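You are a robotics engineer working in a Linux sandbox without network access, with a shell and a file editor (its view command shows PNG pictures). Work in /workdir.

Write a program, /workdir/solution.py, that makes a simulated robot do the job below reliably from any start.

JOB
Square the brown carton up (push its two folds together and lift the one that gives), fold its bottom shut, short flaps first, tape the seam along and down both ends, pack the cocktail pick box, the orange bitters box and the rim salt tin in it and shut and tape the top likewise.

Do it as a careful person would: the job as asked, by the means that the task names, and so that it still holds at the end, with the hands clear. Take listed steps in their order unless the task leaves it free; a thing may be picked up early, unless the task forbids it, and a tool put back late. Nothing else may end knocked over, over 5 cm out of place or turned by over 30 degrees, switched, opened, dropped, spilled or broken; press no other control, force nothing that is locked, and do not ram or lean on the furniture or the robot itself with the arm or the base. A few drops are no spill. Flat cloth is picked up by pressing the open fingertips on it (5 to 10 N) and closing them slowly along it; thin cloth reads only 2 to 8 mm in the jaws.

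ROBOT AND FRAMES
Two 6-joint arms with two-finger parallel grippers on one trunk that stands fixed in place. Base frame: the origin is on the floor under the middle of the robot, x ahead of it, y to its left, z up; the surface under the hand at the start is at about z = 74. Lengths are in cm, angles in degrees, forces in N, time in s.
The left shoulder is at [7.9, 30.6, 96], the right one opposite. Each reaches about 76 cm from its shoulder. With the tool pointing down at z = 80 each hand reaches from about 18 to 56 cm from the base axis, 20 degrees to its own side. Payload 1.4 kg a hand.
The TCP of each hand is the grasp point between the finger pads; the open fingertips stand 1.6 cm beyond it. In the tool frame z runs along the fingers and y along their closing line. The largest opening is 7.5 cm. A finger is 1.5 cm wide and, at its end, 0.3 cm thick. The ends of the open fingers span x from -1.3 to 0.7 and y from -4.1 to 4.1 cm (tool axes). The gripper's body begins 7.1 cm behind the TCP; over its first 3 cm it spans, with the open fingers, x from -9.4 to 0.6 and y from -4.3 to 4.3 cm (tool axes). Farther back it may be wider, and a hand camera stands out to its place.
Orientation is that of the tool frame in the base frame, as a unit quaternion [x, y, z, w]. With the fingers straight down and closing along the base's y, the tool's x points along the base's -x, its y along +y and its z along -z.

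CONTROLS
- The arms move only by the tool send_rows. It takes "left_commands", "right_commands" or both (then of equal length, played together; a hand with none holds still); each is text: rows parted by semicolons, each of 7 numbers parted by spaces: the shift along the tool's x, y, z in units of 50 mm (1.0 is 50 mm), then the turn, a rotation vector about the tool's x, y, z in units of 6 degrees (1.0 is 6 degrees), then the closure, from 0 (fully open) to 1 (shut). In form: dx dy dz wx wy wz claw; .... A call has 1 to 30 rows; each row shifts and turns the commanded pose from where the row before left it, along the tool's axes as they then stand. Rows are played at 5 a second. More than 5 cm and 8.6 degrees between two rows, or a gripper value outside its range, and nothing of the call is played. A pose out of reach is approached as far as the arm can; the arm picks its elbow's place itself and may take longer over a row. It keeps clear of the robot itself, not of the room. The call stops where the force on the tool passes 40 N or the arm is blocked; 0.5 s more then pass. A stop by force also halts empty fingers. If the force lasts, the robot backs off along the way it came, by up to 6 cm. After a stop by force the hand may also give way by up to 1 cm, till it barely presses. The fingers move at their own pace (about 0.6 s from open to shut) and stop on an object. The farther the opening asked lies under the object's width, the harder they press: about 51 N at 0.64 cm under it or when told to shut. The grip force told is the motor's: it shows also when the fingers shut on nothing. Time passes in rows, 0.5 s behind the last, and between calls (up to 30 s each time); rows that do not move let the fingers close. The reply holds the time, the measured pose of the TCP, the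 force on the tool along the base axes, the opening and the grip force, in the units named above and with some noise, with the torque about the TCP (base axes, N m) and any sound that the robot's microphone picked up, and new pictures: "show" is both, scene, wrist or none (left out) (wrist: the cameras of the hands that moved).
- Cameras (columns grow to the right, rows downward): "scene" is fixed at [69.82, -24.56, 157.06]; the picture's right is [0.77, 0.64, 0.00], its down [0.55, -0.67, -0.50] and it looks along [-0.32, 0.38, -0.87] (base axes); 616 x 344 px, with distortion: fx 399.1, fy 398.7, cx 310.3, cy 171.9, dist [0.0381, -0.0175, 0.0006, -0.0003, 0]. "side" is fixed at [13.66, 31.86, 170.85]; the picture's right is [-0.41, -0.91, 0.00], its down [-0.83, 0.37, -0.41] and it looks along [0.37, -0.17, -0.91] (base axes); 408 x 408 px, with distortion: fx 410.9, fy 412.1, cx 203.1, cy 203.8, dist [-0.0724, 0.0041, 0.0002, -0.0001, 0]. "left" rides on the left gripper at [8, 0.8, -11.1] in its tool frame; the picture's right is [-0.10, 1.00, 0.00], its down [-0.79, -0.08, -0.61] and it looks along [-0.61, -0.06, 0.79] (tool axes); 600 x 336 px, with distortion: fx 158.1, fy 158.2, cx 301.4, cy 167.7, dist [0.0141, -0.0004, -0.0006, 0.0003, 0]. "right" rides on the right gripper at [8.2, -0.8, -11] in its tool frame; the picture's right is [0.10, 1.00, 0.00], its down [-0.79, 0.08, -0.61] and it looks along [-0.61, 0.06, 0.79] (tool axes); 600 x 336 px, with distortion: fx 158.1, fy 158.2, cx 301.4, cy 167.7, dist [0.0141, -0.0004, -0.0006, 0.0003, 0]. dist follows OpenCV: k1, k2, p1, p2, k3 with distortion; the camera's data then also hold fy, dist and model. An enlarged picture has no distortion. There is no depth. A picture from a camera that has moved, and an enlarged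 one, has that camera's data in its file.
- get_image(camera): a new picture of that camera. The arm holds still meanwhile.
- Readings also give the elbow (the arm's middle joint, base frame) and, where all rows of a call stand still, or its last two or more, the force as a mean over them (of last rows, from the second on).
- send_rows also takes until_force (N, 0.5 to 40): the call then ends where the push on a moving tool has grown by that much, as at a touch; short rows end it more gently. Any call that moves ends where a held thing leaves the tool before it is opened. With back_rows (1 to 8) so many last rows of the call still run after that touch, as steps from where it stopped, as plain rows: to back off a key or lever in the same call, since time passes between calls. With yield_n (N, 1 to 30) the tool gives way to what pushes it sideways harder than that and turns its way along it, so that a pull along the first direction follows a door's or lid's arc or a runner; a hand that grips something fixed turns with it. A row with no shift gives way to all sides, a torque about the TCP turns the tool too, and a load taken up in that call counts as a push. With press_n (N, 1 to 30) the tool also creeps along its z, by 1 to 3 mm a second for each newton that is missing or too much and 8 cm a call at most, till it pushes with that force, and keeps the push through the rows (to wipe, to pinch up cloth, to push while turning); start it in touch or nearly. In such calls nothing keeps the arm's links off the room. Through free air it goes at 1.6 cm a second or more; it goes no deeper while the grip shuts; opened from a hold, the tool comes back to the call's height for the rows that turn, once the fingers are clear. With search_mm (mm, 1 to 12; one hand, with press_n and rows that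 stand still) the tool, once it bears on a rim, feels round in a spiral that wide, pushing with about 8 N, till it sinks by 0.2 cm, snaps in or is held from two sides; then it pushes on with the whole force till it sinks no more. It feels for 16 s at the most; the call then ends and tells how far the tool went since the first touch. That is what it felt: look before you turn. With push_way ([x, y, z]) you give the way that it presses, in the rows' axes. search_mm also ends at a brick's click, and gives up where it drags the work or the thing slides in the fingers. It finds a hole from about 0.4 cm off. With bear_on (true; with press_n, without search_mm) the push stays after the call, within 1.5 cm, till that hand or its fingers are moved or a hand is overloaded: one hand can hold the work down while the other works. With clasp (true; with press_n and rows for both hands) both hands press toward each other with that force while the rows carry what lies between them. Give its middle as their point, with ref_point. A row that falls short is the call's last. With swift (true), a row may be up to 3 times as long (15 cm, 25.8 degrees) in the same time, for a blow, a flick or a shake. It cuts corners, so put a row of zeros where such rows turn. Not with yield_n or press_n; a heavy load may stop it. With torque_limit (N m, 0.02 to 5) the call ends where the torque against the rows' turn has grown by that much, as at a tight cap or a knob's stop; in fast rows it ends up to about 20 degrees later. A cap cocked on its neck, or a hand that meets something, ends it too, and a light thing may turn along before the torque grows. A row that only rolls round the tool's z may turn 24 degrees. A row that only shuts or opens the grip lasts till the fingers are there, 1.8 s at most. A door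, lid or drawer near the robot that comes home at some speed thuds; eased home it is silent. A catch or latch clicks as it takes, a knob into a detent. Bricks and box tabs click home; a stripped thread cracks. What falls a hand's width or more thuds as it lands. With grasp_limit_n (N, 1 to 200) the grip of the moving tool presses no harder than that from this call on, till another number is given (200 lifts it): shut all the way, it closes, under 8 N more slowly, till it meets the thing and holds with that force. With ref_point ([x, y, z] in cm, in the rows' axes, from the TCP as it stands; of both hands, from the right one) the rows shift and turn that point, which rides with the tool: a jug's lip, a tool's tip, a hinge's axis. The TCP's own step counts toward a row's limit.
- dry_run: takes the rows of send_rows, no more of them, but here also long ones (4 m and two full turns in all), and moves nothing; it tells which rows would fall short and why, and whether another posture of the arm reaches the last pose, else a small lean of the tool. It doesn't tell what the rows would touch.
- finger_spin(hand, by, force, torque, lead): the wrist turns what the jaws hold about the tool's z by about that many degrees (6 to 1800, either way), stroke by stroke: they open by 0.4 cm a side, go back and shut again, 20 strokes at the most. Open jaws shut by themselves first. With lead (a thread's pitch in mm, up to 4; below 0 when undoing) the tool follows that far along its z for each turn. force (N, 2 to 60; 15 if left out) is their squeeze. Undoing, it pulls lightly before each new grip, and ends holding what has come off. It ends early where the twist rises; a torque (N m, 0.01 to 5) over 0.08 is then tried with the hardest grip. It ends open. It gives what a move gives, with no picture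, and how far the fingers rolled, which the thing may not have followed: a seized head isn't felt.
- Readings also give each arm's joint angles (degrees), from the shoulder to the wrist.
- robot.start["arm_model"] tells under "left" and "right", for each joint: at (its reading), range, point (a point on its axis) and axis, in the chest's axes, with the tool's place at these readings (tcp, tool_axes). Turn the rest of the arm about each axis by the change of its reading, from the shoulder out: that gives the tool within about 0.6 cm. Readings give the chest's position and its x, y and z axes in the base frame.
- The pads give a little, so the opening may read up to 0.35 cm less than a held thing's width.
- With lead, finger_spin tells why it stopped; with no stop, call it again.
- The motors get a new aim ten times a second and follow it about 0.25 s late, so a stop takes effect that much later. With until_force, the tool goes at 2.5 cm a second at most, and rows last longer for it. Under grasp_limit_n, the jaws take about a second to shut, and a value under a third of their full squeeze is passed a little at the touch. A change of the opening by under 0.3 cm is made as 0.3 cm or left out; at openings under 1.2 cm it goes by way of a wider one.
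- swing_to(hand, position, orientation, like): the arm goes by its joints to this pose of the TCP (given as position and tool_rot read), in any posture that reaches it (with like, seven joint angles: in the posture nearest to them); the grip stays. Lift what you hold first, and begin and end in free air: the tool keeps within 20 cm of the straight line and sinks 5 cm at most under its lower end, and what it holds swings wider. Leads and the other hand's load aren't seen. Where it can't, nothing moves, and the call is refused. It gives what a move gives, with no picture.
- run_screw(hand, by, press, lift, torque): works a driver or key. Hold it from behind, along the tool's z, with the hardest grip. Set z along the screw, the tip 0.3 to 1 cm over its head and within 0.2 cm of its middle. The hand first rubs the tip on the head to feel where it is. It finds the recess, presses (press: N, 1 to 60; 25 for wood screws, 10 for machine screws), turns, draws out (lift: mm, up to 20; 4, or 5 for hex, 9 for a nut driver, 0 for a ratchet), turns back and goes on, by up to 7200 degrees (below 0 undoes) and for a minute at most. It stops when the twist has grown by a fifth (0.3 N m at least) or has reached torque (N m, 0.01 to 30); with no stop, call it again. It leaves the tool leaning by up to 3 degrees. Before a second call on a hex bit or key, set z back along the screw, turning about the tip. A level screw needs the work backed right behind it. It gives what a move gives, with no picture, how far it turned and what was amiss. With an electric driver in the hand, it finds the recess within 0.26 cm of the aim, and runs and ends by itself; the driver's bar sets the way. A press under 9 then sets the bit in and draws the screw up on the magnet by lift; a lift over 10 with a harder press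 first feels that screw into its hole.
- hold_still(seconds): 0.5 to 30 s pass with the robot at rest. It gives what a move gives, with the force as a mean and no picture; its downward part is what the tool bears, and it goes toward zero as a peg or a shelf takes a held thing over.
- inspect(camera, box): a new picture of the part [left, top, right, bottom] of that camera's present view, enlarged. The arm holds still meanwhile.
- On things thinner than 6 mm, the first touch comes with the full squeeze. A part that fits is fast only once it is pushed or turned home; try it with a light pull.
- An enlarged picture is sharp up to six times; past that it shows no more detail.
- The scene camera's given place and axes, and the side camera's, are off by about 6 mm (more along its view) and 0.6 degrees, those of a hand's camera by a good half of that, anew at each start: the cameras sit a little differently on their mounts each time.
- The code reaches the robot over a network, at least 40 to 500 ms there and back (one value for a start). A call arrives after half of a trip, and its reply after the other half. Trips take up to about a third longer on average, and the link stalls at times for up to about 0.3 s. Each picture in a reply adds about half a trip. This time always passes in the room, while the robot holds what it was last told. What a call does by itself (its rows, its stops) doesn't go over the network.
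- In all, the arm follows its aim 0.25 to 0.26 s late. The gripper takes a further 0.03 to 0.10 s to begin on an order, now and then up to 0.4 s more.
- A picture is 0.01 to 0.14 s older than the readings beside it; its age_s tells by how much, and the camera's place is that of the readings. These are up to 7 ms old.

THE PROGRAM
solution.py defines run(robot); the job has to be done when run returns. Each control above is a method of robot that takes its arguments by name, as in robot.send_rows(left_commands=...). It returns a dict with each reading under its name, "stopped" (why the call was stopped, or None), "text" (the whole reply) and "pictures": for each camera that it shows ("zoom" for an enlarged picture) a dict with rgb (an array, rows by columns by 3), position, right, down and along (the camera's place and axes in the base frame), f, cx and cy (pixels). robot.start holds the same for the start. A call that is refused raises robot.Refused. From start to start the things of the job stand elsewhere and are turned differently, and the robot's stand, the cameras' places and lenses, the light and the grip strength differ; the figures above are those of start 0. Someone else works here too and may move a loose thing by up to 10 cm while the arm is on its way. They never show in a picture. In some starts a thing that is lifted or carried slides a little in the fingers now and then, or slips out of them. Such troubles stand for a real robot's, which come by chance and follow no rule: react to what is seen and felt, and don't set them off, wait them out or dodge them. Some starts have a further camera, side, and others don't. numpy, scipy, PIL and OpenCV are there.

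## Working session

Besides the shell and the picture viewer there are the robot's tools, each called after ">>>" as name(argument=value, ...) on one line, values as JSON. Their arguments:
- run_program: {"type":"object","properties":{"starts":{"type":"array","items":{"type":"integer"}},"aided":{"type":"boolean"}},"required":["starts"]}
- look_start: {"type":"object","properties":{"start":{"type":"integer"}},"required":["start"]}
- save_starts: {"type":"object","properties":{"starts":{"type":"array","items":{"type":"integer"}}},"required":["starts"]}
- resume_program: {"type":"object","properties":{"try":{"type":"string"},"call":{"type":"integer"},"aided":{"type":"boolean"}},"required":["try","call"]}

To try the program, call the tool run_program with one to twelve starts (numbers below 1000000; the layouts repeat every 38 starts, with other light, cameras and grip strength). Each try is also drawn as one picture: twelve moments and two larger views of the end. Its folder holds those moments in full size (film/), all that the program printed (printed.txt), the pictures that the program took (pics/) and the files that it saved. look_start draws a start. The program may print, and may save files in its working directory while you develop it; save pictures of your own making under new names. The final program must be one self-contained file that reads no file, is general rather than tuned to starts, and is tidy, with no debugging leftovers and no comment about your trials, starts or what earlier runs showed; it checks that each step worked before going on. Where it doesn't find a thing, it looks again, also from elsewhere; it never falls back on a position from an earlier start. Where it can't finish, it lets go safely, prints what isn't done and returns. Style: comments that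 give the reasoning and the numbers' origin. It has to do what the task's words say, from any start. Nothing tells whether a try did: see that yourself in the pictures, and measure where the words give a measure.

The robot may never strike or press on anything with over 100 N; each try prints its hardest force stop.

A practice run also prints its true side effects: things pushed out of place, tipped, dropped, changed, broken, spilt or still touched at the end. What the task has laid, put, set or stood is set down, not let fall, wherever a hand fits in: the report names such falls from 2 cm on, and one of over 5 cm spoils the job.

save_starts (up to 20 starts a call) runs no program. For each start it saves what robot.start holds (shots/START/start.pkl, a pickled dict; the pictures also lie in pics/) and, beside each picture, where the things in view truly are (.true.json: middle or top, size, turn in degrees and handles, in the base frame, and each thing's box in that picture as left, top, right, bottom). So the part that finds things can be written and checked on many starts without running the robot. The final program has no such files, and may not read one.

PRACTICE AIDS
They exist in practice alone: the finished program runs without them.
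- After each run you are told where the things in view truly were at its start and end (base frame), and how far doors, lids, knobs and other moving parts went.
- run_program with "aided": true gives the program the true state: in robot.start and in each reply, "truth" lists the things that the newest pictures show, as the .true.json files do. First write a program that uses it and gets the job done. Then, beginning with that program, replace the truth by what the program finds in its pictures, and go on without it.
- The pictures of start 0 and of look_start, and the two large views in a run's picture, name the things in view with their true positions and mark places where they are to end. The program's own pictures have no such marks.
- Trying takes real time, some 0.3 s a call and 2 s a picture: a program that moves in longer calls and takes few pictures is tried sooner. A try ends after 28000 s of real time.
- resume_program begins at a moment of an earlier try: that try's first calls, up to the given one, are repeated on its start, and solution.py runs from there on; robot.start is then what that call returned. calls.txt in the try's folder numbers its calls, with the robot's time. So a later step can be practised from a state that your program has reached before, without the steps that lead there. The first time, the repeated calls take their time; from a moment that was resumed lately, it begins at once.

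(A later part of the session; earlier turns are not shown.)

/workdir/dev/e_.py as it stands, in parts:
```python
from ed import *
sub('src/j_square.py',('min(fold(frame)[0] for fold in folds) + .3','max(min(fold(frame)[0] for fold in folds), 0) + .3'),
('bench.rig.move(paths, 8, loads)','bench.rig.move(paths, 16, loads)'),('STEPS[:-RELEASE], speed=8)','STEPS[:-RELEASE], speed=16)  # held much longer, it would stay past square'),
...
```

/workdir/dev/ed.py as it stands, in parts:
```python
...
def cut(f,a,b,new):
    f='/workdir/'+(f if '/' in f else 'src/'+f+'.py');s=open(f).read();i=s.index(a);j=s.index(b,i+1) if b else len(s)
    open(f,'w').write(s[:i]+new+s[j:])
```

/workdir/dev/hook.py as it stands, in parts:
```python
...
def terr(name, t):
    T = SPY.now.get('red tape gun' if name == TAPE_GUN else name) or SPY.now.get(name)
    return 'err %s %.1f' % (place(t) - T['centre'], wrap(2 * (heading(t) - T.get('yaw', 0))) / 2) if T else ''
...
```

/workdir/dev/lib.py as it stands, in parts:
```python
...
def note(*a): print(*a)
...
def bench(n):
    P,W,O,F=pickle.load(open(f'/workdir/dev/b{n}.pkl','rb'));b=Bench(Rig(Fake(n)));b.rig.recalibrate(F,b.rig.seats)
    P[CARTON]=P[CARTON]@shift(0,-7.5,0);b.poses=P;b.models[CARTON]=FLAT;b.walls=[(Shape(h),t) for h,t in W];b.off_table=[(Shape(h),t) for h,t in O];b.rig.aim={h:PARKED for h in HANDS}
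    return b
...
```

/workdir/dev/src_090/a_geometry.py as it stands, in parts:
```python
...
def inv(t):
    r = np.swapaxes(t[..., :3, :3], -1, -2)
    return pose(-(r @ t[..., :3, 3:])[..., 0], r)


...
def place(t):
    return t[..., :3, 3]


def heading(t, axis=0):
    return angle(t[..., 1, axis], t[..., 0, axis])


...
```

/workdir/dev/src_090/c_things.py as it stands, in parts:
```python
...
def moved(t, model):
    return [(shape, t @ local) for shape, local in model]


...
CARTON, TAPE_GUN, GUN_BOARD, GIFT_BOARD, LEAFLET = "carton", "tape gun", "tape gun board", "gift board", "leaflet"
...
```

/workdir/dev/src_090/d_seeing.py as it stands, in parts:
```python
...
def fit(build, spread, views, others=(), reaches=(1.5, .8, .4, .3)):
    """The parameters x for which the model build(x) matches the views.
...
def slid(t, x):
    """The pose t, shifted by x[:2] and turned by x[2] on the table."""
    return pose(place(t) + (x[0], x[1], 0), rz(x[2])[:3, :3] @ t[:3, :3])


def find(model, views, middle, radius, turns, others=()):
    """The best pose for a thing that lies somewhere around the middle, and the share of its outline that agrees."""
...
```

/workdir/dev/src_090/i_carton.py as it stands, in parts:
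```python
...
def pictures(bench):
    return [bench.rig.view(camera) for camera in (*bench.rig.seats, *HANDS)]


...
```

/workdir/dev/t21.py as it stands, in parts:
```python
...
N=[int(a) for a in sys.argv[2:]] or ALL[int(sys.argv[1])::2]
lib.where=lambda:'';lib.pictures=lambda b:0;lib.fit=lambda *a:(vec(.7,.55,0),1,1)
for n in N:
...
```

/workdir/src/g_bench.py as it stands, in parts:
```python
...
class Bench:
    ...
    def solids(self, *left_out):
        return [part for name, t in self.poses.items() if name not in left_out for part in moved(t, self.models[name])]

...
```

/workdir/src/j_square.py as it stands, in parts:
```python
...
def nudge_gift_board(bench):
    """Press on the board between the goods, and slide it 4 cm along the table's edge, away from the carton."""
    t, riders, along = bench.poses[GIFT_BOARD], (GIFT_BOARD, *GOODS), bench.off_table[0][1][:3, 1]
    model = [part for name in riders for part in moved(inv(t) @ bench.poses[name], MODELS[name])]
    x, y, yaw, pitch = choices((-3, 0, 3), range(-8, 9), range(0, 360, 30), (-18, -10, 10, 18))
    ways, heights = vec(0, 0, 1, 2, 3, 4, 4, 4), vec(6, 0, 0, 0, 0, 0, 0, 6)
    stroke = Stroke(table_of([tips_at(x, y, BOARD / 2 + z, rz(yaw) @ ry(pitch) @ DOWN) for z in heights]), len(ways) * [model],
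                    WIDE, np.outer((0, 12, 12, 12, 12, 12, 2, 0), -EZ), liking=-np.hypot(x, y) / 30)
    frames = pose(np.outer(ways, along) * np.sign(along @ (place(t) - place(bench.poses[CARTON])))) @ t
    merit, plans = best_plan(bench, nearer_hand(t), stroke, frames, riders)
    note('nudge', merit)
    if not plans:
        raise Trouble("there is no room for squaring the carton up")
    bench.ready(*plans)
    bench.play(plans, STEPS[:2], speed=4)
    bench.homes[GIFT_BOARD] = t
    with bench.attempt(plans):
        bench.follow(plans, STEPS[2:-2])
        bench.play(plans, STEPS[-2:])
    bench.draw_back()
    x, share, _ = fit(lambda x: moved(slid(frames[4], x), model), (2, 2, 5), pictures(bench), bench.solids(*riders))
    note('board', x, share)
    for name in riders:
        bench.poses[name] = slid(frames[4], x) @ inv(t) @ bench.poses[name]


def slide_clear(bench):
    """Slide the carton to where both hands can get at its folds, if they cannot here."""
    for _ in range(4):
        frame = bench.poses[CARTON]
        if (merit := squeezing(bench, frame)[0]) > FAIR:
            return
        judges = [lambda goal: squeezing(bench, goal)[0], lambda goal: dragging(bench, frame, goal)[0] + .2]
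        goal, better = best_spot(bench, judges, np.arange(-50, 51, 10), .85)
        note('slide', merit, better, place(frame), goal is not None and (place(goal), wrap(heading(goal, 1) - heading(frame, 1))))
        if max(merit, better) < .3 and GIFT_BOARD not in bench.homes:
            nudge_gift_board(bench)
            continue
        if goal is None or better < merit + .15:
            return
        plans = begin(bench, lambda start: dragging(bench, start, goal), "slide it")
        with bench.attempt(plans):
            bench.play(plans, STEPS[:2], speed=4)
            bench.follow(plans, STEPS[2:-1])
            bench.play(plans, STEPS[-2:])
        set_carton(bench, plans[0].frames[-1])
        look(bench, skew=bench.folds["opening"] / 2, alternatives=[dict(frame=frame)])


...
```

```bash
cd /workdir/dev; sed -n 186,224p ../src/d_seeing.py; cat > e_tmp.py <<'E'
from ed import *
cut('j_square',"    x, share, _ = fit(lambda x: moved(slid(frames[4]","def slide_clear","""    found = find(model, pictures(bench), place(frames[3]), 4, [heading(t)], bench.solids(*riders))[0]
    note('board', place(found) - place(t), terr(GIFT_BOARD, found))
    for name in riders:
        bench.poses[name] = found @ inv(t) @ bench.poses[name]


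""")
E
python3 e_tmp.py; ./B full.py; sed -i 's/lib.fit=lambda \*a:(vec(.7,.55,0),1,1)/lib.find=lambda m,v,p,r,t,o:(shift(1.57,1.24,0)@pose(p)@rz(t[0]),1)/' t21.py
(V=1 timeout 550 python3 t21.py 0 9 2>&1 | tail -3| cut -c1-900) & (V=1 timeout 550 python3 t21.py 0 35 2>&1 | tail -3 | cut -c1-900); wait
```

```text
def guesses(model, views, middle, radius, turns, others=(), count=4):
    """Poses around the middle at which level slices through a model have its colours, and the rim has not."""
    size = int(max(norm(at(t, shape.points)[:, :2]).max() for shape, t in model if shape.colour)) + 4
    slices = {(shape.colour, round(at(t, shape.points)[:, 2].max())): at(t, shape.points)[:, 2].max()
              for shape, t in model if shape.colour}
    scores = 0
    for (colour, _), height in slices.items():
        found = chart(views, ground(middle, radius + size, middle[2] + height), colour, others)
        alike = [part for part in model if part[0].colour == colour]
        layer = []
        for turn in turns:
            distance = gaps(ground((0, 0), size, height), moved(rz(turn), alike))
            inside, rim = distance < .5, (distance > 1.2) & (distance < 3.2)
            stencil = inside / inside.sum() - rim / rim.sum()
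            layer.append(cv2.filter2D(found, -1, stencil * np.sqrt(inside.sum()))[size:-size, size:-size])
        scores = scores + np.array(layer)
    poses = []
    for _ in range(count):
        k, i, j = np.unravel_index(scores.argmax(), scores.shape)
        poses.append(pose(middle + vec(i - radius, j - radius, 0)) @ rz(turns[k]))
        scores[np.abs(wrap(np.array(turns) - turns[k])) < 25, max(i - 3, 0):i + 4, max(j - 3, 0):j + 4] = -np.inf
    return poses


def slid(t, x):
    """The pose t, shifted by x[:2] and turned by x[2] on the table."""
    return pose(place(t) + (x[0], x[1], 0), rz(x[2])[:3, :3] @ t[:3, :3])


def find(model, views, middle, radius, turns, others=()):
    """The best pose for a thing that lies somewhere around the middle, and the share of its outline that agrees."""
    results = []
    for guess in guesses(model, views, middle, radius, turns, others):
        x, share, count = fit(lambda x: moved(slid(guess, x), model), (2, 2, 10), views, others)
        results.append((count / (count / max(share, .01) + 15), slid(guess, x)))
        if results[-1][0] > .7:
            break
    return max(results, key=first)[::-1]
9 slide -1.79 .20 20.96 -21.38 81.85 False|slide -1.79 .66 20.96 -21.38 81.85 34.6 -26.8  81.85 18.39|slide .46|<1 19s>|pos -1 .69 35 -18 103 59|<2 31s>|pos -1 .71 39 -13 130 103|fetch gun .87 0 0 0 19.99|pos -1 .71 39 -13 130 103|True 0 0 -0 |<3 75s>|<4 76s>|pos .30 .50 32 -9 -150 130|fetch cocktail pick box .20 False|<5 171s>|<6 172s>|pos .40 .65 32 -12 -110 -150|fetch rim salt tin .65 -4 0 0 .0|<7 179s>|<8 182s>|pos -1 .72 38 -12 -60 -110|True 0 0 -0 |<9 188s>|<10 188s> 188s
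35 slide -1.79 .20 21.8 -24.06 81.85 False|slide -1.79 .47 21.8 -24.06 81.85 35  -30.5  81.85 -10.0|slide .27|<1 24s>|pos -1 .69 38 -24 -45 45|<2 49s>|pos -1 .71 39.6 -18.1 -45 -45|fetch gun .32 18 -20  -0.9 80.0|pos -1 .71 39.6 -18.1 -45 -45|True -0 -0 0 |<3 86s>|pos -1 .72 35 -15 -65 -45|<4 88s>|pos -1 .39 32 -15 -95 -65|pos .39 .50 30.5 -11 -155 -95|fetch cocktail pick box .47 -2 -4 0 40.0|<5 324s>|<6 324s>|pos .37 .65 29 -12 -105 -155|<7 331s>|<8 334s>|pos -1 .69 36.9 -15 -63 -105|True -0 -0 0 |<9 359s>|<10 360s> 360s
```

>>> run_program(starts=[228,229,230,232,233,255,257,258,244,240,237,263], aided=true)

```text
start 228: the program ran to its end; ended at 1685 s after 825 calls; force stops 0; side effects: none; picture: runs/092_start228/film.png
truly, at the start (base frame, cm): cocktail pick box middle [41.1, 44.8, 76.0], turned -141.0 degrees; brown carton inside top [37.0, 13.5, 81.8], turned -105.0 degrees; orange bitters box middle [46.7, 37.8, 76.9], turned -141.0 degrees; rim salt tin middle [35.3, 52.0, 76.8], turned -141.0 degrees; brown carton back bottom flap middle [28.8, 0.1, 75.1], turned to 0.0 degrees (shut 90.0, open 0.0); brown carton right bottom flap middle [28.4, -2.9, 74.4], turned to -0.0 degrees (shut 90.0, open 0.0); brown carton back wall middle [37.4, -2.2, 75.1], turned to 178.0 degrees (shut 90.0, open 0.0); brown carton front bottom flap middle [32.7, 14.6, 74.2], turned to 0.0 degrees (shut 90.0, open 0.0); brown carton right wall middle [36.6, -5.1, 74.4], turned to 2.0 degrees (shut 90.0, open 0.0); brown carton left bottom flap middle [33.9, 17.4, 74.8], turned to 0.0 degrees (shut 90.0, open 0.0); brown carton left wall middle [42.1, 15.2, 74.8], turned to 2.0 degrees (shut 90.0, open 0.0); brown carton back top flap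 middle [46.0, -4.5, 75.1], turned to 0.0 degrees (shut 90.0, open 0.0); brown carton right top flap middle [44.8, -7.3, 74.4], turned to -0.0 degrees (shut 90.0, open 0.0); brown carton front top flap middle [49.9, 10.0, 74.2], turned to 0.0 degrees (shut 90.0, open 0.0); brown carton left top flap middle [50.3, 13.0, 74.8], turned to 0.0 degrees (shut 90.0, open 0.0); gift board middle [40.8, 45.2, 74.4], turned -141.0 degrees
truly, at the end (base frame, cm): brown carton middle [42.5, -1.5, 79.2], turned 149.0 degrees; brown carton right top flap middle [40.8, 8.4, 83.9], turned to 90.0 degrees (shut 90.0, open 0.0); brown carton right wall middle [37.6, 10.5, 79.2], turned to 91.9 degrees (shut 90.0, open 0.0); brown carton front top flap middle [44.5, 1.8, 84.3], turned to 90.2 degrees (shut 90.0, open 0.0); brown carton back top flap middle [48.9, 8.1, 84.3], turned to 90.3 degrees (shut 90.0, open 0.0); brown carton back wall middle [50.9, 11.4, 79.2], turned to 88.1 degrees (shut 90.0, open 0.0); brown carton left top flap middle [52.7, 1.5, 83.9], turned to 90.0 degrees (shut 90.0, open 0.0); red tape gun middle [46.1, -29.4, 77.8], turned -17.0 degrees; tape gun board middle [46.1, -29.9, 74.4], turned -107.0 degrees; brown carton left wall middle [55.9, -0.6, 79.2], turned to 91.9 degrees (shut 90.0, open 0.0); gift board middle [40.8, 45.2, 74.4], turned -141.0 degrees
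truly, parts that move: brown carton back bottom flap turns from 90 (shut) to 0 (open) degrees: 0 at the start, 0 to 90.4 on the way, 90 at the end; brown carton right bottom flap turns from 90 (shut) to 0 (open) degrees: -0 at the start, -0 to 152.5 on the way, 89.7 at the end; brown carton back wall turns from 90 (shut) to 0 (open) degrees: 178 at the start, 45 to 178 on the way, 88.1 at the end; brown carton front bottom flap turns from 90 (shut) to 0 (open) degrees: 0 at the start, 0 to 90.4 on the way, 90 at the end; brown carton right wall turns from 90 (shut) to 0 (open) degrees: 2 at the start, 2 to 135 on the way, 91.9 at the end; brown carton left bottom flap turns from 90 (shut) to 0 (open) degrees: 0 at the start, 0 to 153.7 on the way, 89.7 at the end; brown carton left wall turns from 90 (shut) to 0 (open) degrees: 2 at the start, 2 to 135 on the way, 91.9 at the end; brown carton back top flap turns from 90 (shut) to 0 (open) degrees: 0 at the start, 0 to 90.3 on the way, 90.3 at the end

start 229: the program ran to its end; ended at 1572 s after 716 calls; force stops 0; side effects: none; picture: runs/092_start229/film.png
truly, at the start (base frame, cm): brown carton middle [35.2, 8.2, 74.2], turned -91.0 degrees; cocktail pick box middle [42.6, 41.6, 76.0], turned -11.0 degrees; brown carton inside top [30.8, 8.3, 81.8], turned -91.0 degrees; orange bitters box middle [44.4, 50.4, 76.9], turned -11.0 degrees; rim salt tin middle [40.8, 32.5, 76.8], turned -11.0 degrees; brown carton back bottom flap middle [26.0, -6.6, 75.1], turned to 0.0 degrees (shut 90.0, open 0.0); brown carton front bottom flap middle [26.3, 8.4, 74.2], turned to 0.0 degrees (shut 90.0, open 0.0); brown carton left bottom flap middle [26.8, 11.4, 74.8], turned to 0.0 degrees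 (shut 90.0, open 0.0); brown carton back wall middle [34.9, -6.8, 75.1], turned to 178.0 degrees (shut 90.0, open 0.0); brown carton right bottom flap middle [26.3, -9.6, 74.4], turned to -0.0 degrees (shut 90.0, open 0.0); brown carton left wall middle [35.3, 11.2, 74.8], turned to 2.0 degrees (shut 90.0, open 0.0); brown carton right wall middle [34.8, -9.8, 74.4], turned to 2.0 degrees (shut 90.0, open 0.0); gift board middle [42.5, 41.1, 74.4], turned -11.0 degrees; brown carton back top flap middle [43.8, -7.0, 75.1], turned to 0.0 degrees (shut 90.0, open 0.0); brown carton front top flap middle [44.1, 8.0, 74.2], turned to 0.0 degrees (shut 90.0, open 0.0); brown carton left top flap middle [43.8, 11.0, 74.8], turned to 0.0 degrees (shut 90.0, open 0.0)
truly, at the end (base frame, cm): brown carton middle [45.3, 3.1, 79.2], turned -38.0 degrees; brown carton back top flap middle [38.7, -6.4, 84.3], turned to 90.2 degrees (shut 90.0, open 0.0); brown carton left top flap middle [35.5, 1.2, 83.9], turned to 90.0 degrees (shut 90.0, open 0.0); brown carton left wall middle [32.4, 3.5, 79.2], turned to 87.4 degrees (shut 90.0, open 0.0); brown carton back wall middle [36.3, -9.4, 79.2], turned to 92.6 degrees (shut 90.0, open 0.0); brown carton front top flap middle [42.9, 0.1, 84.3], turned to 90.3 degrees (shut 90.0, open 0.0); brown carton right top flap middle [46.1, -7.5, 83.9], turned to 90.2 degrees (shut 90.0, open 0.0); brown carton right wall middle [49.2, -9.8, 79.2], turned to 87.4 degrees (shut 90.0, open 0.0); red tape gun middle [40.7, -32.7, 77.8], turned 6.0 degrees; tape gun board middle [40.3, -32.9, 74.4], turned -84.0 degrees
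truly, parts that move: brown carton back bottom flap turns from 90 (shut) to 0 (open) degrees: 0 at the start, 0 to 90.4 on the way, 90 at the end; brown carton front bottom flap turns from 90 (shut) to 0 (open) degrees: 0 at the start, -1.1 to 90.4 on the way, 90 at the end; brown carton left bottom flap turns from 90 (shut) to 0 (open) degrees: 0 at the start, 0 to 154.4 on the way, 89.7 at the end; brown carton back wall turns from 90 (shut) to 0 (open) degrees: 178 at the start, 45 to 178 on the way, 92.6 at the end; brown carton right bottom flap turns from 90 (shut) to 0 (open) degrees: -0 at the start, -0 to 151.6 on the way, 89.7 at the end; brown carton left wall turns from 90 (shut) to 0 (open) degrees: 2 at the start, 2 to 135 on the way, 87.4 at the end; brown carton right wall turns from 90 (shut) to 0 (open) degrees: 2 at the start, 2 to 135 on the way, 87.4 at the end; brown carton back top flap turns from 90 (shut) to 0 (open) degrees: 0 at the start, -0.4 to 90.3 on the way, 90.2 at the end

start 230: the program ran to its end; ended at 1848 s after 856 calls; force stops 0; side effects: none; picture: runs/092_start230/film.png
truly, at the start (base frame, cm): brown carton middle [37.1, 4.4, 74.2], turned -74.0 degrees; cocktail pick box middle [53.5, 39.4, 76.0], turned 143.0 degrees; brown carton inside top [32.8, 3.2, 81.8], turned -74.0 degrees; orange bitters box middle [48.2, 32.1, 76.9], turned 143.0 degrees; rim salt tin middle [59.1, 46.9, 76.8], turned 143.0 degrees; brown carton left bottom flap middle [28.1, 5.0, 74.8], turned to 0.0 degrees (shut 90.0, open 0.0); brown carton front bottom flap middle [28.5, 2.0, 74.2], turned to 0.0 degrees (shut 90.0, open 0.0); brown carton left wall middle [36.3, 7.3, 74.8], turned to 2.0 degrees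 (shut 90.0, open 0.0); brown carton back bottom flap middle [32.7, -12.5, 75.1], turned to 0.0 degrees (shut 90.0, open 0.0); brown carton back wall middle [41.2, -10.0, 75.1], turned to 178.0 degrees (shut 90.0, open 0.0); brown carton left top flap middle [44.4, 9.6, 74.8], turned to 0.0 degrees (shut 90.0, open 0.0); brown carton right bottom flap middle [33.9, -15.3, 74.4], turned to -0.0 degrees (shut 90.0, open 0.0); brown carton front top flap middle [45.6, 6.8, 74.2], turned to 0.0 degrees (shut 90.0, open 0.0); brown carton right wall middle [42.0, -12.9, 74.4], turned to 2.0 degrees (shut 90.0, open 0.0); brown carton back top flap middle [49.7, -7.6, 75.1], turned to 0.0 degrees (shut 90.0, open 0.0); gift board middle [53.8, 39.8, 74.4], turned 143.0 degrees
truly, at the end (base frame, cm): brown carton middle [45.9, 16.6, 79.2], turned -16.0 degrees; brown carton left top flap middle [37.6, 11.2, 83.9], turned to 90.0 degrees (shut 90.0, open 0.0); brown carton left wall middle [33.9, 12.1, 79.2], turned to 87.5 degrees (shut 90.0, open 0.0); brown carton front top flap middle [44.9, 12.9, 84.3], turned to 90.4 degrees (shut 90.0, open 0.0); brown carton back top flap middle [43.4, 5.3, 84.3], turned to 90.2 degrees (shut 90.0, open 0.0); brown carton right top flap middle [50.7, 7.1, 83.9], turned to 90.4 degrees (shut 90.0, open 0.0); brown carton back wall middle [42.3, 1.6, 79.2], turned to 92.5 degrees (shut 90.0, open 0.0); brown carton right wall middle [54.4, 6.1, 79.2], turned to 87.5 degrees (shut 90.0, open 0.0); red tape gun middle [45.6, -34.6, 77.8], turned 10.0 degrees; tape gun board middle [46.0, -35.3, 74.4], turned -80.0 degrees
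truly, parts that move: brown carton left bottom flap turns from 90 (shut) to 0 (open) degrees: 0 at the start, 0 to 152 on the way, 89.7 at the end; brown carton front bottom flap turns from 90 (shut) to 0 (open) degrees: 0 at the start, -10.9 to 90.4 on the way, 90 at the end; brown carton left wall turns from 90 (shut) to 0 (open) degrees: 2 at the start, 2 to 135 on the way, 87.5 at the end; brown carton back bottom flap turns from 90 (shut) to 0 (open) degrees: 0 at the start, 0 to 90.4 on the way, 90 at the end; brown carton back wall turns from 90 (shut) to 0 (open) degrees: 178 at the start, 45 to 178 on the way, 92.5 at the end; brown carton left top flap turns from 90 (shut) to 0 (open) degrees: 0 at the start, 0 to 123.1 on the way, 90 at the end; brown carton right bottom flap turns from 90 (shut) to 0 (open) degrees: -0 at the start, -0 to 152.6 on the way, 89.7 at the end; brown carton front top flap turns from 90 (shut) to 0 (open) degrees: 0 at the start, -0.8 to 90.5 on the way, 90.4 at the end

start 232: the program ran to its end; ended at 1473 s after 688 calls; force stops 0; side effects: none; picture: runs/092_start232/film.png
truly, at the start (base frame, cm): brown carton middle [36.4, 1.4, 74.2], turned -86.0 degrees; cocktail pick box middle [50.9, 31.5, 76.0], turned 161.0 degrees; brown carton inside top [32.0, 1.0, 81.8], turned -86.0 degrees; orange bitters box middle [48.0, 23.0, 76.9], turned 161.0 degrees; rim salt tin middle [54.0, 40.3, 76.8], turned 161.0 degrees; brown carton front bottom flap middle [27.5, 0.7, 74.2], turned to 0.0 degrees (shut 90.0, open 0.0); brown carton left bottom flap middle [27.7, 3.8, 74.8], turned to 0.0 degrees (shut 90.0, open 0.0); brown carton back bottom flap middle [28.6, -14.2, 75.1], turned to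 0.0 degrees (shut 90.0, open 0.0); brown carton left wall middle [36.2, 4.4, 74.8], turned to 2.0 degrees (shut 90.0, open 0.0); brown carton back wall middle [37.5, -13.6, 75.1], turned to 178.0 degrees (shut 90.0, open 0.0); brown carton right bottom flap middle [29.2, -17.2, 74.4], turned to -0.0 degrees (shut 90.0, open 0.0); brown carton right wall middle [37.7, -16.6, 74.4], turned to 2.0 degrees (shut 90.0, open 0.0); brown carton front top flap middle [45.3, 2.0, 74.2], turned to 0.0 degrees (shut 90.0, open 0.0); brown carton left top flap middle [44.7, 5.0, 74.8], turned to 0.0 degrees (shut 90.0, open 0.0); brown carton back top flap middle [46.3, -13.0, 75.1], turned to 0.0 degrees (shut 90.0, open 0.0); gift board middle [51.1, 32.0, 74.4], turned 161.0 degrees
truly, at the end (base frame, cm): brown carton middle [48.3, 7.3, 79.2], turned -43.0 degrees; brown carton back top flap middle [40.9, -1.5, 84.3], turned to 90.2 degrees (shut 90.0, open 0.0); brown carton back wall middle [38.3, -4.3, 79.2], turned to 92.1 degrees (shut 90.0, open 0.0); brown carton left top flap middle [38.3, 6.2, 83.9], turned to 90.0 degrees (shut 90.0, open 0.0); brown carton right top flap middle [48.3, -3.2, 83.9], turned to 90.1 degrees (shut 90.0, open 0.0); brown carton front top flap middle [45.7, 4.5, 84.3], turned to 90.3 degrees (shut 90.0, open 0.0); brown carton left wall middle [35.4, 8.7, 79.2], turned to 87.9 degrees (shut 90.0, open 0.0); brown carton right wall middle [51.2, -5.8, 79.2], turned to 87.9 degrees (shut 90.0, open 0.0); gift board middle [51.1, 32.0, 74.4], turned 161.0 degrees; red tape gun middle [38.8, -42.4, 77.8], turned -1.0 degrees; tape gun board middle [39.3, -42.7, 74.4], turned -91.0 degrees
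truly, parts that move: brown carton front bottom flap turns from 90 (shut) to 0 (open) degrees: 0 at the start, -1.3 to 90.4 on the way, 90 at the end; brown carton left bottom flap turns from 90 (shut) to 0 (open) degrees: 0 at the start, 0 to 153.3 on the way, 89.7 at the end; brown carton back bottom flap turns from 90 (shut) to 0 (open) degrees: 0 at the start, 0 to 90.5 on the way, 90 at the end; brown carton left wall turns from 90 (shut) to 0 (open) degrees: 2 at the start, 2 to 135 on the way, 87.9 at the end; brown carton back wall turns from 90 (shut) to 0 (open) degrees: 178 at the start, 45 to 178 on the way, 92.1 at the end; brown carton right bottom flap turns from 90 (shut) to 0 (open) degrees: -0 at the start, -0 to 153.5 on the way, 89.7 at the end; brown carton right wall turns from 90 (shut) to 0 (open) degrees: 2 at the start, 2 to 135 on the way, 87.9 at the end; brown carton front top flap turns from 90 (shut) to 0 (open) degrees: 0 at the start, -1.6 to 90.4 on the way, 90.3 at the end

start 233: the program ran to its end; ended at 1589 s after 659 calls; force stops 0; side effects: none; picture: runs/092_start233/film.png
truly, at the start (base frame, cm): brown carton middle [35.7, 10.9, 74.2], turned -84.0 degrees; cocktail pick box middle [45.3, 38.0, 76.0], turned -115.0 degrees; brown carton inside top [31.3, 10.4, 81.8], turned -84.0 degrees; orange bitters box middle [53.4, 34.1, 76.9], turned -115.0 degrees; rim salt tin middle [36.9, 42.0, 76.8], turned -115.0 degrees; brown carton front bottom flap middle [26.9, 9.9, 74.2], turned to 0.1 degrees (shut 90.0, open 0.0); brown carton back bottom flap middle [28.5, -5.0, 75.1], turned to 0.0 degrees (shut 90.0, open 0.0); brown carton left bottom flap middle [26.9, 13.0, 74.8], turned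 to 0.0 degrees (shut 90.0, open 0.0); gift board middle [44.8, 38.2, 74.4], turned -115.0 degrees; brown carton back wall middle [37.4, -4.0, 75.1], turned to 178.0 degrees (shut 90.0, open 0.0); brown carton left wall middle [35.4, 13.9, 74.8], turned to 2.0 degrees (shut 90.0, open 0.0); brown carton front top flap middle [44.5, 11.9, 74.2], turned to 0.1 degrees (shut 90.0, open 0.0); brown carton back top flap middle [46.2, -3.0, 75.1], turned to 0.0 degrees (shut 90.0, open 0.0); brown carton left top flap middle [43.8, 14.8, 74.8], turned to 0.0 degrees (shut 90.0, open 0.0); red tape gun middle [38.0, -26.8, 77.8], turned 10.0 degrees; tape gun board middle [38.5, -27.0, 74.4], turned -80.0 degrees
truly, at the end (base frame, cm): brown carton middle [50.4, 7.6, 79.2], turned -43.0 degrees; brown carton left top flap middle [40.5, 6.6, 83.9], turned to 90.0 degrees (shut 90.0, open 0.0); brown carton left wall middle [37.6, 9.1, 79.2], turned to 87.4 degrees (shut 90.0, open 0.0); brown carton back top flap middle [42.9, -1.2, 84.3], turned to 90.2 degrees (shut 90.0, open 0.0); brown carton back wall middle [40.3, -4.0, 79.2], turned to 92.6 degrees (shut 90.0, open 0.0); brown carton front top flap middle [47.8, 4.8, 84.3], turned to 90.3 degrees (shut 90.0, open 0.0); red tape gun middle [39.0, -26.7, 77.8], turned 10.0 degrees; brown carton right top flap middle [50.2, -3.0, 83.9], turned to 90.1 degrees (shut 90.0, open 0.0); tape gun board middle [38.5, -27.0, 74.4], turned -80.0 degrees; brown carton back bottom flap middle [42.9, -1.2, 74.2], turned to 90.0 degrees (shut 90.0, open 0.0); brown carton right wall middle [53.1, -5.6, 79.2], turned to 87.4 degrees (shut 90.0, open 0.0); gift board middle [44.8, 38.2, 74.4], turned -115.0 degrees
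truly, parts that move: brown carton front bottom flap turns from 90 (shut) to 0 (open) degrees: 0.1 at the start, 0.1 to 90.4 on the way, 90 at the end; brown carton back bottom flap turns from 90 (shut) to 0 (open) degrees: 0 at the start, 0 to 90.4 on the way, 90 at the end; brown carton left bottom flap turns from 90 (shut) to 0 (open) degrees: 0 at the start, 0 to 153 on the way, 89.7 at the end; brown carton back wall turns from 90 (shut) to 0 (open) degrees: 178 at the start, 45 to 178 on the way, 92.6 at the end; brown carton left wall turns from 90 (shut) to 0 (open) degrees: 2 at the start, 2 to 135 on the way, 87.4 at the end; brown carton front top flap turns from 90 (shut) to 0 (open) degrees: 0.1 at the start, -0.9 to 90.4 on the way, 90.3 at the end; brown carton back top flap turns from 90 (shut) to 0 (open) degrees: 0 at the start, -4.1 to 90.3 on the way, 90.2 at the end; brown carton left top flap turns from 90 (shut) to 0 (open) degrees: 0 at the start, 0 to 122.7 on the way, 90 at the end

start 255: the program ran to its end; ended at 1582 s after 795 calls; force stops 0; side effects: none; picture: runs/092_start255/film.png
truly, at the start (base frame, cm): cocktail pick box middle [48.3, 40.5, 76.0], turned -20.0 degrees; brown carton inside top [46.3, 10.6, 81.8], turned -122.0 degrees; orange bitters box middle [51.3, 49.0, 76.9], turned -20.0 degrees; rim salt tin middle [45.1, 31.8, 76.8], turned -20.0 degrees; brown carton back bottom flap middle [34.5, 0.3, 75.1], turned to 0.0 degrees (shut 90.0, open 0.0); brown carton right bottom flap middle [33.2, -2.5, 74.4], turned to -0.0 degrees (shut 90.0, open 0.0); brown carton back wall middle [42.0, -4.5, 75.1], turned to 178.0 degrees (shut 90.0, open 0.0); brown carton front bottom flap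 middle [42.6, 12.9, 74.2], turned to 0.0 degrees (shut 90.0, open 0.0); brown carton left bottom flap middle [44.5, 15.3, 74.8], turned to 0.0 degrees (shut 90.0, open 0.0); brown carton back top flap middle [49.5, -9.2, 75.1], turned to 0.0 degrees (shut 90.0, open 0.0); brown carton left wall middle [51.7, 10.7, 74.8], turned to 2.0 degrees (shut 90.0, open 0.0); brown carton front top flap middle [57.5, 3.4, 74.2], turned to 0.0 degrees (shut 90.0, open 0.0); brown carton left top flap middle [58.8, 6.1, 74.8], turned to 0.0 degrees (shut 90.0, open 0.0); red tape gun middle [46.3, -27.9, 77.8], turned 2.0 degrees; gift board middle [48.1, 40.1, 74.4], turned -20.0 degrees; tape gun board middle [46.8, -28.2, 74.4], turned -88.0 degrees
truly, at the end (base frame, cm): brown carton middle [50.2, 9.4, 79.2], turned -35.0 degrees; brown carton left top flap middle [40.5, 7.0, 83.9], turned to 90.0 degrees (shut 90.0, open 0.0); brown carton left wall middle [37.3, 9.0, 79.2], turned to 87.4 degrees (shut 90.0, open 0.0); brown carton back top flap middle [44.1, -0.4, 84.3], turned to 90.2 degrees (shut 90.0, open 0.0); brown carton back wall middle [41.9, -3.6, 79.2], turned to 92.5 degrees (shut 90.0, open 0.0); brown carton front top flap middle [48.0, 6.3, 84.3], turned to 90.3 degrees (shut 90.0, open 0.0); brown carton right top flap middle [51.6, -1.1, 83.9], turned to 90.0 degrees (shut 90.0, open 0.0); red tape gun middle [46.7, -27.9, 77.8], turned 2.0 degrees; tape gun board middle [46.8, -28.2, 74.4], turned -88.0 degrees; brown carton right wall middle [54.8, -3.2, 79.2], turned to 87.5 degrees (shut 90.0, open 0.0); brown carton front bottom flap middle [48.0, 6.3, 74.2], turned to 90.0 degrees (shut 90.0, open 0.0); gift board middle [48.1, 40.1, 74.4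], turned -20.0 degrees
truly, parts that move: brown carton back bottom flap turns from 90 (shut) to 0 (open) degrees: 0 at the start, 0 to 90.4 on the way, 90 at the end; brown carton right bottom flap turns from 90 (shut) to 0 (open) degrees: -0 at the start, -0 to 153.2 on the way, 89.7 at the end; brown carton back wall turns from 90 (shut) to 0 (open) degrees: 178 at the start, 45 to 178 on the way, 92.5 at the end; brown carton front bottom flap turns from 90 (shut) to 0 (open) degrees: 0 at the start, 0 to 90.3 on the way, 90 at the end; brown carton left bottom flap turns from 90 (shut) to 0 (open) degrees: 0 at the start, 0 to 153 on the way, 89.7 at the end; brown carton back top flap turns from 90 (shut) to 0 (open) degrees: 0 at the start, -1 to 90.3 on the way, 90.2 at the end; brown carton left wall turns from 90 (shut) to 0 (open) degrees: 2 at the start, 2 to 135 on the way, 87.4 at the end; brown carton front top flap turns from 90 (shut) to 0 (open) degrees: 0 at the start, -0.1 to 90.5 on the way, 90.3 at the end

start 257: the program ran to its end; ended at 1511 s after 676 calls; force stops 0; side effects: none; picture: runs/092_start257/film.png
truly, at the start (base frame, cm): brown carton middle [31.3, 6.4, 74.2], turned -94.0 degrees; cocktail pick box middle [49.5, 35.2, 76.0], turned -144.0 degrees; brown carton inside top [26.9, 6.7, 81.8], turned -94.0 degrees; orange bitters box middle [54.8, 27.9, 76.9], turned -144.0 degrees; rim salt tin middle [44.1, 42.7, 76.8], turned -144.0 degrees; brown carton back wall middle [30.2, -8.5, 75.1], turned to 178.0 degrees (shut 90.0, open 0.0); brown carton back bottom flap middle [21.3, -7.9, 75.1], turned to 0.0 degrees (shut 90.0, open 0.0); brown carton front bottom flap middle [22.5,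 7.1, 74.2], turned to 0.0 degrees (shut 90.0, open 0.0); brown carton left wall middle [31.5, 9.4, 74.8], turned to 2.0 degrees (shut 90.0, open 0.0); brown carton right wall middle [30.0, -11.6, 74.4], turned to 2.0 degrees (shut 90.0, open 0.0); brown carton left bottom flap middle [23.1, 10.0, 74.8], turned to 0.0 degrees (shut 90.0, open 0.0); brown carton right bottom flap middle [21.5, -10.9, 74.4], turned to -0.0 degrees (shut 90.0, open 0.0); brown carton back top flap middle [39.1, -9.2, 75.1], turned to 0.0 degrees (shut 90.0, open 0.0); brown carton front top flap middle [40.2, 5.7, 74.2], turned to 0.0 degrees (shut 90.0, open 0.0); brown carton left top flap middle [40.0, 8.8, 74.8], turned to 0.0 degrees (shut 90.0, open 0.0); brown carton right top flap middle [38.4, -12.2, 74.4], turned to -0.0 degrees (shut 90.0, open 0.0)
truly, at the end (base frame, cm): brown carton middle [46.5, 1.7, 79.2], turned -51.0 degrees; brown carton back top flap middle [37.9, -6.0, 84.3], turned to 90.2 degrees (shut 90.0, open 0.0); brown carton back wall middle [34.9, -8.4, 79.2], turned to 92.5 degrees (shut 90.0, open 0.0); brown carton left top flap middle [36.5, 2.1, 83.9], turned to 90.0 degrees (shut 90.0, open 0.0); brown carton right top flap middle [44.9, -8.8, 83.9], turned to 90.1 degrees (shut 90.0, open 0.0); brown carton left wall middle [34.0, 5.0, 79.2], turned to 87.5 degrees (shut 90.0, open 0.0); brown carton front top flap middle [43.5, -0.7, 84.3], turned to 90.3 degrees (shut 90.0, open 0.0); brown carton right wall middle [47.4, -11.7, 79.2], turned to 87.5 degrees (shut 90.0, open 0.0); brown carton back bottom flap middle [37.9, -6.0, 74.2], turned to 90.0 degrees (shut 90.0, open 0.0); red tape gun middle [39.0, -35.9, 77.8], turned 17.0 degrees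; tape gun board middle [39.6, -35.7, 74.4], turned -74.0 degrees
truly, parts that move: brown carton back wall turns from 90 (shut) to 0 (open) degrees: 178 at the start, 45 to 178 on the way, 92.5 at the end; brown carton back bottom flap turns from 90 (shut) to 0 (open) degrees: 0 at the start, 0 to 90.4 on the way, 90 at the end; brown carton front bottom flap turns from 90 (shut) to 0 (open) degrees: 0 at the start, 0 to 90.4 on the way, 90 at the end; brown carton left wall turns from 90 (shut) to 0 (open) degrees: 2 at the start, 2 to 135 on the way, 87.5 at the end; brown carton right wall turns from 90 (shut) to 0 (open) degrees: 2 at the start, 2 to 135 on the way, 87.5 at the end; brown carton left bottom flap turns from 90 (shut) to 0 (open) degrees: 0 at the start, 0 to 153.9 on the way, 89.7 at the end; brown carton right bottom flap turns from 90 (shut) to 0 (open) degrees: -0 at the start, -0 to 156.3 on the way, 89.7 at the end; brown carton back top flap turns from 90 (shut) to 0 (open) degrees: 0 at the start, 0 to 90.3 on the way, 90.2 at the end

start 258: the program ran to its end; ended at 1476 s after 697 calls; force stops 0; side effects: none; picture: runs/092_start258/film.png
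truly, at the start (base frame, cm): cocktail pick box middle [51.8, 38.7, 76.0], turned -137.0 degrees; brown carton inside top [40.4, 9.8, 81.8], turned -93.0 degrees; orange bitters box middle [57.9, 32.2, 76.9], turned -137.0 degrees; rim salt tin middle [45.4, 45.5, 76.8], turned -137.0 degrees; brown carton back bottom flap middle [35.2, -5.0, 75.1], turned to 0.0 degrees (shut 90.0, open 0.0); brown carton front bottom flap middle [35.9, 10.0, 74.2], turned to 0.0 degrees (shut 90.0, open 0.0); brown carton right bottom flap middle [35.4, -8.0, 74.4], turned to -0.0 degrees (shut 90.0, open 0.0); brown carton left bottom flap middle [36.5, 13.0, 74.8], turned to 0.0 degrees (shut 90.0, open 0.0); brown carton back wall middle [44.1, -5.4, 75.1], turned to 178.0 degrees (shut 90.0, open 0.0); brown carton right wall middle [43.9, -8.4, 74.4], turned to 2.0 degrees (shut 90.0, open 0.0); brown carton left wall middle [45.0, 12.6, 74.8], turned to 2.0 degrees (shut 90.0, open 0.0); gift board middle [51.4, 39.1, 74.4], turned -137.0 degrees; brown carton back top flap middle [52.9, -5.8, 75.1], turned to 0.0 degrees (shut 90.0, open 0.0); brown carton front top flap middle [53.7, 9.1, 74.2], turned to 0.0 degrees (shut 90.0, open 0.0); brown carton right top flap middle [52.4, -8.8, 74.4], turned to -0.0 degrees (shut 90.0, open 0.0); brown carton left top flap middle [53.4, 12.2, 74.8], turned to 0.0 degrees (shut 90.0, open 0.0)
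truly, at the end (base frame, cm): brown carton middle [40.4, -4.3, 79.2], turned 150.0 degrees; brown carton right top flap middle [38.2, 5.7, 83.9], turned to 90.0 degrees (shut 90.0, open 0.0); brown carton right wall middle [34.9, 7.7, 79.2], turned to 90.0 degrees (shut 90.0, open 0.0); brown carton front top flap middle [42.2, -1.0, 84.3], turned to 90.2 degrees (shut 90.0, open 0.0); brown carton back top flap middle [46.1, 5.7, 84.3], turned to 90.3 degrees (shut 90.0, open 0.0); brown carton back wall middle [48.0, 9.0, 79.2], turned to 90.0 degrees (shut 90.0, open 0.0); brown carton left top flap middle [50.1, -1.0, 83.9], turned to 90.2 degrees (shut 90.0, open 0.0); red tape gun middle [48.0, -28.5, 77.8], turned -10.0 degrees; gift board middle [51.4, 39.1, 74.4], turned -137.0 degrees; brown carton left wall middle [53.5, -2.9, 79.2], turned to 90.0 degrees (shut 90.0, open 0.0); tape gun board middle [48.7, -28.8, 74.4], turned -100.0 degrees
truly, parts that move: brown carton back bottom flap turns from 90 (shut) to 0 (open) degrees: 0 at the start, 0 to 90.5 on the way, 90 at the end; brown carton front bottom flap turns from 90 (shut) to 0 (open) degrees: 0 at the start, -3.3 to 90.5 on the way, 90 at the end; brown carton right bottom flap turns from 90 (shut) to 0 (open) degrees: -0 at the start, -0 to 153.6 on the way, 89.7 at the end; brown carton left bottom flap turns from 90 (shut) to 0 (open) degrees: 0 at the start, 0 to 154 on the way, 89.7 at the end; brown carton back wall turns from 90 (shut) to 0 (open) degrees: 178 at the start, 45 to 178 on the way, 90 at the end; brown carton right wall turns from 90 (shut) to 0 (open) degrees: 2 at the start, 2 to 135 on the way, 90 at the end; brown carton left wall turns from 90 (shut) to 0 (open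) degrees: 2 at the start, 2 to 135 on the way, 90 at the end; brown carton back top flap turns from 90 (shut) to 0 (open) degrees: 0 at the start, 0 to 90.3 on the way, 90.3 at the end

start 244: the program ran to its end; ended at 1620 s after 807 calls; force stops 0; side effects: none; picture: runs/092_start244/film.png
truly, at the start (base frame, cm): brown carton middle [31.0, 29.6, 74.2], turned -60.0 degrees; cocktail pick box middle [8.4, 53.8, 76.0], turned -136.0 degrees; brown carton inside top [27.1, 27.4, 81.8], turned -60.0 degrees; orange bitters box middle [14.6, 47.3, 76.9], turned -136.0 degrees; rim salt tin middle [2.0, 60.5, 76.8], turned -136.0 degrees; gift board middle [8.1, 54.2, 74.4], turned -136.0 degrees; brown carton left wall middle [29.5, 32.2, 74.8], turned to 2.0 degrees (shut 90.0, open 0.0); brown carton left bottom flap middle [22.1, 28.0, 74.8], turned to 0.0 degrees (shut 90.0, open 0.0); brown carton left top flap middle [36.9, 36.4, 74.8], turned to 0.0 degrees (shut 90.0, open 0.0); brown carton front bottom flap middle [23.3, 25.2, 74.2], turned to 0.0 degrees (shut 90.0, open 0.0); brown carton front top flap middle [38.7, 34.0, 74.2], turned to 0.0 degrees (shut 90.0, open 0.0)
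truly, at the end (base frame, cm): brown carton middle [40.7, 22.0, 79.2], turned -8.0 degrees; brown carton left top flap middle [33.3, 15.4, 83.9], turned to 90.0 degrees (shut 90.0, open 0.0); brown carton front top flap middle [40.2, 18.2, 84.3], turned to 90.3 degrees (shut 90.0, open 0.0); brown carton left wall middle [29.4, 15.8, 79.2], turned to 87.4 degrees (shut 90.0, open 0.0); brown carton back top flap middle [39.9, 10.5, 84.3], turned to 90.2 degrees (shut 90.0, open 0.0); brown carton right top flap middle [46.8, 13.3, 83.9], turned to 90.1 degrees (shut 90.0, open 0.0); brown carton back wall middle [39.3, 6.7, 79.2], turned to 92.6 degrees (shut 90.0, open 0.0); brown carton right wall middle [50.6, 12.9, 79.2], turned to 87.4 degrees (shut 90.0, open 0.0)
truly, parts that move: brown carton left wall turns from 90 (shut) to 0 (open) degrees: 2 at the start, 2 to 135 on the way, 87.4 at the end; brown carton left bottom flap turns from 90 (shut) to 0 (open) degrees: 0 at the start, 0 to 154.8 on the way, 89.7 at the end; brown carton left top flap turns from 90 (shut) to 0 (open) degrees: 0 at the start, 0 to 128.5 on the way, 90 at the end; brown carton front bottom flap turns from 90 (shut) to 0 (open) degrees: 0 at the start, 0 to 90.4 on the way, 90 at the end; brown carton front top flap turns from 90 (shut) to 0 (open) degrees: 0 at the start, 0 to 90.7 on the way, 90.3 at the end; brown carton back wall turns from 90 (shut) to 0 (open) degrees: 178 at the start, 45 to 178 on the way, 92.6 at the end; brown carton back bottom flap turns from 90 (shut) to 0 (open) degrees: 0 at the start, 0 to 90.4 on the way, 90 at the end; brown carton right wall turns from 90 (shut) to 0 (open) degrees: 2 at the start, 2 to 135 on the way, 87.4 at the end

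start 240: the program ran to its end; ended at 1594 s after 736 calls; force stops 0; side effects: none; picture: runs/092_start240/film.png
truly, at the start (base frame, cm): brown carton middle [32.1, 25.4, 74.2], turned -44.0 degrees; cocktail pick box middle [13.7, 52.9, 76.0], turned 42.0 degrees; brown carton inside top [28.9, 22.2, 81.8], turned -44.0 degrees; orange bitters box middle [7.7, 59.6, 76.9], turned 42.0 degrees; rim salt tin middle [19.9, 45.9, 76.8], turned 42.0 degrees; brown carton back bottom flap middle [36.6, 8.5, 75.1], turned to 0.0 degrees (shut 90.0, open 0.0); gift board middle [14.0, 52.5, 74.4], turned 42.0 degrees; brown carton front bottom flap middle [25.9, 19.0, 74.2], turned to 0.0 degrees (shut 90.0, open 0.0); brown carton back wall middle [42.8, 14.9, 75.1], turned to 178.0 degrees (shut 90.0, open 0.0); brown carton left bottom flap middle [24.0, 21.4, 74.8], turned to 0.0 degrees (shut 90.0, open 0.0); brown carton left wall middle [29.9, 27.5, 74.8], turned to 2.0 degrees (shut 90.0, open 0.0); brown carton back top flap middle [49.0, 21.3, 75.1], turned to 0.0 degrees (shut 90.0, open 0.0); brown carton front top flap middle [38.2, 31.7, 74.2], turned to 0.0 degrees (shut 90.0, open 0.0); brown carton left top flap middle [35.8, 33.5, 74.8], turned to 0.0 degrees (shut 90.0, open 0.0); red tape gun middle [66.9, 3.0, 77.8], turned 60.0 degrees
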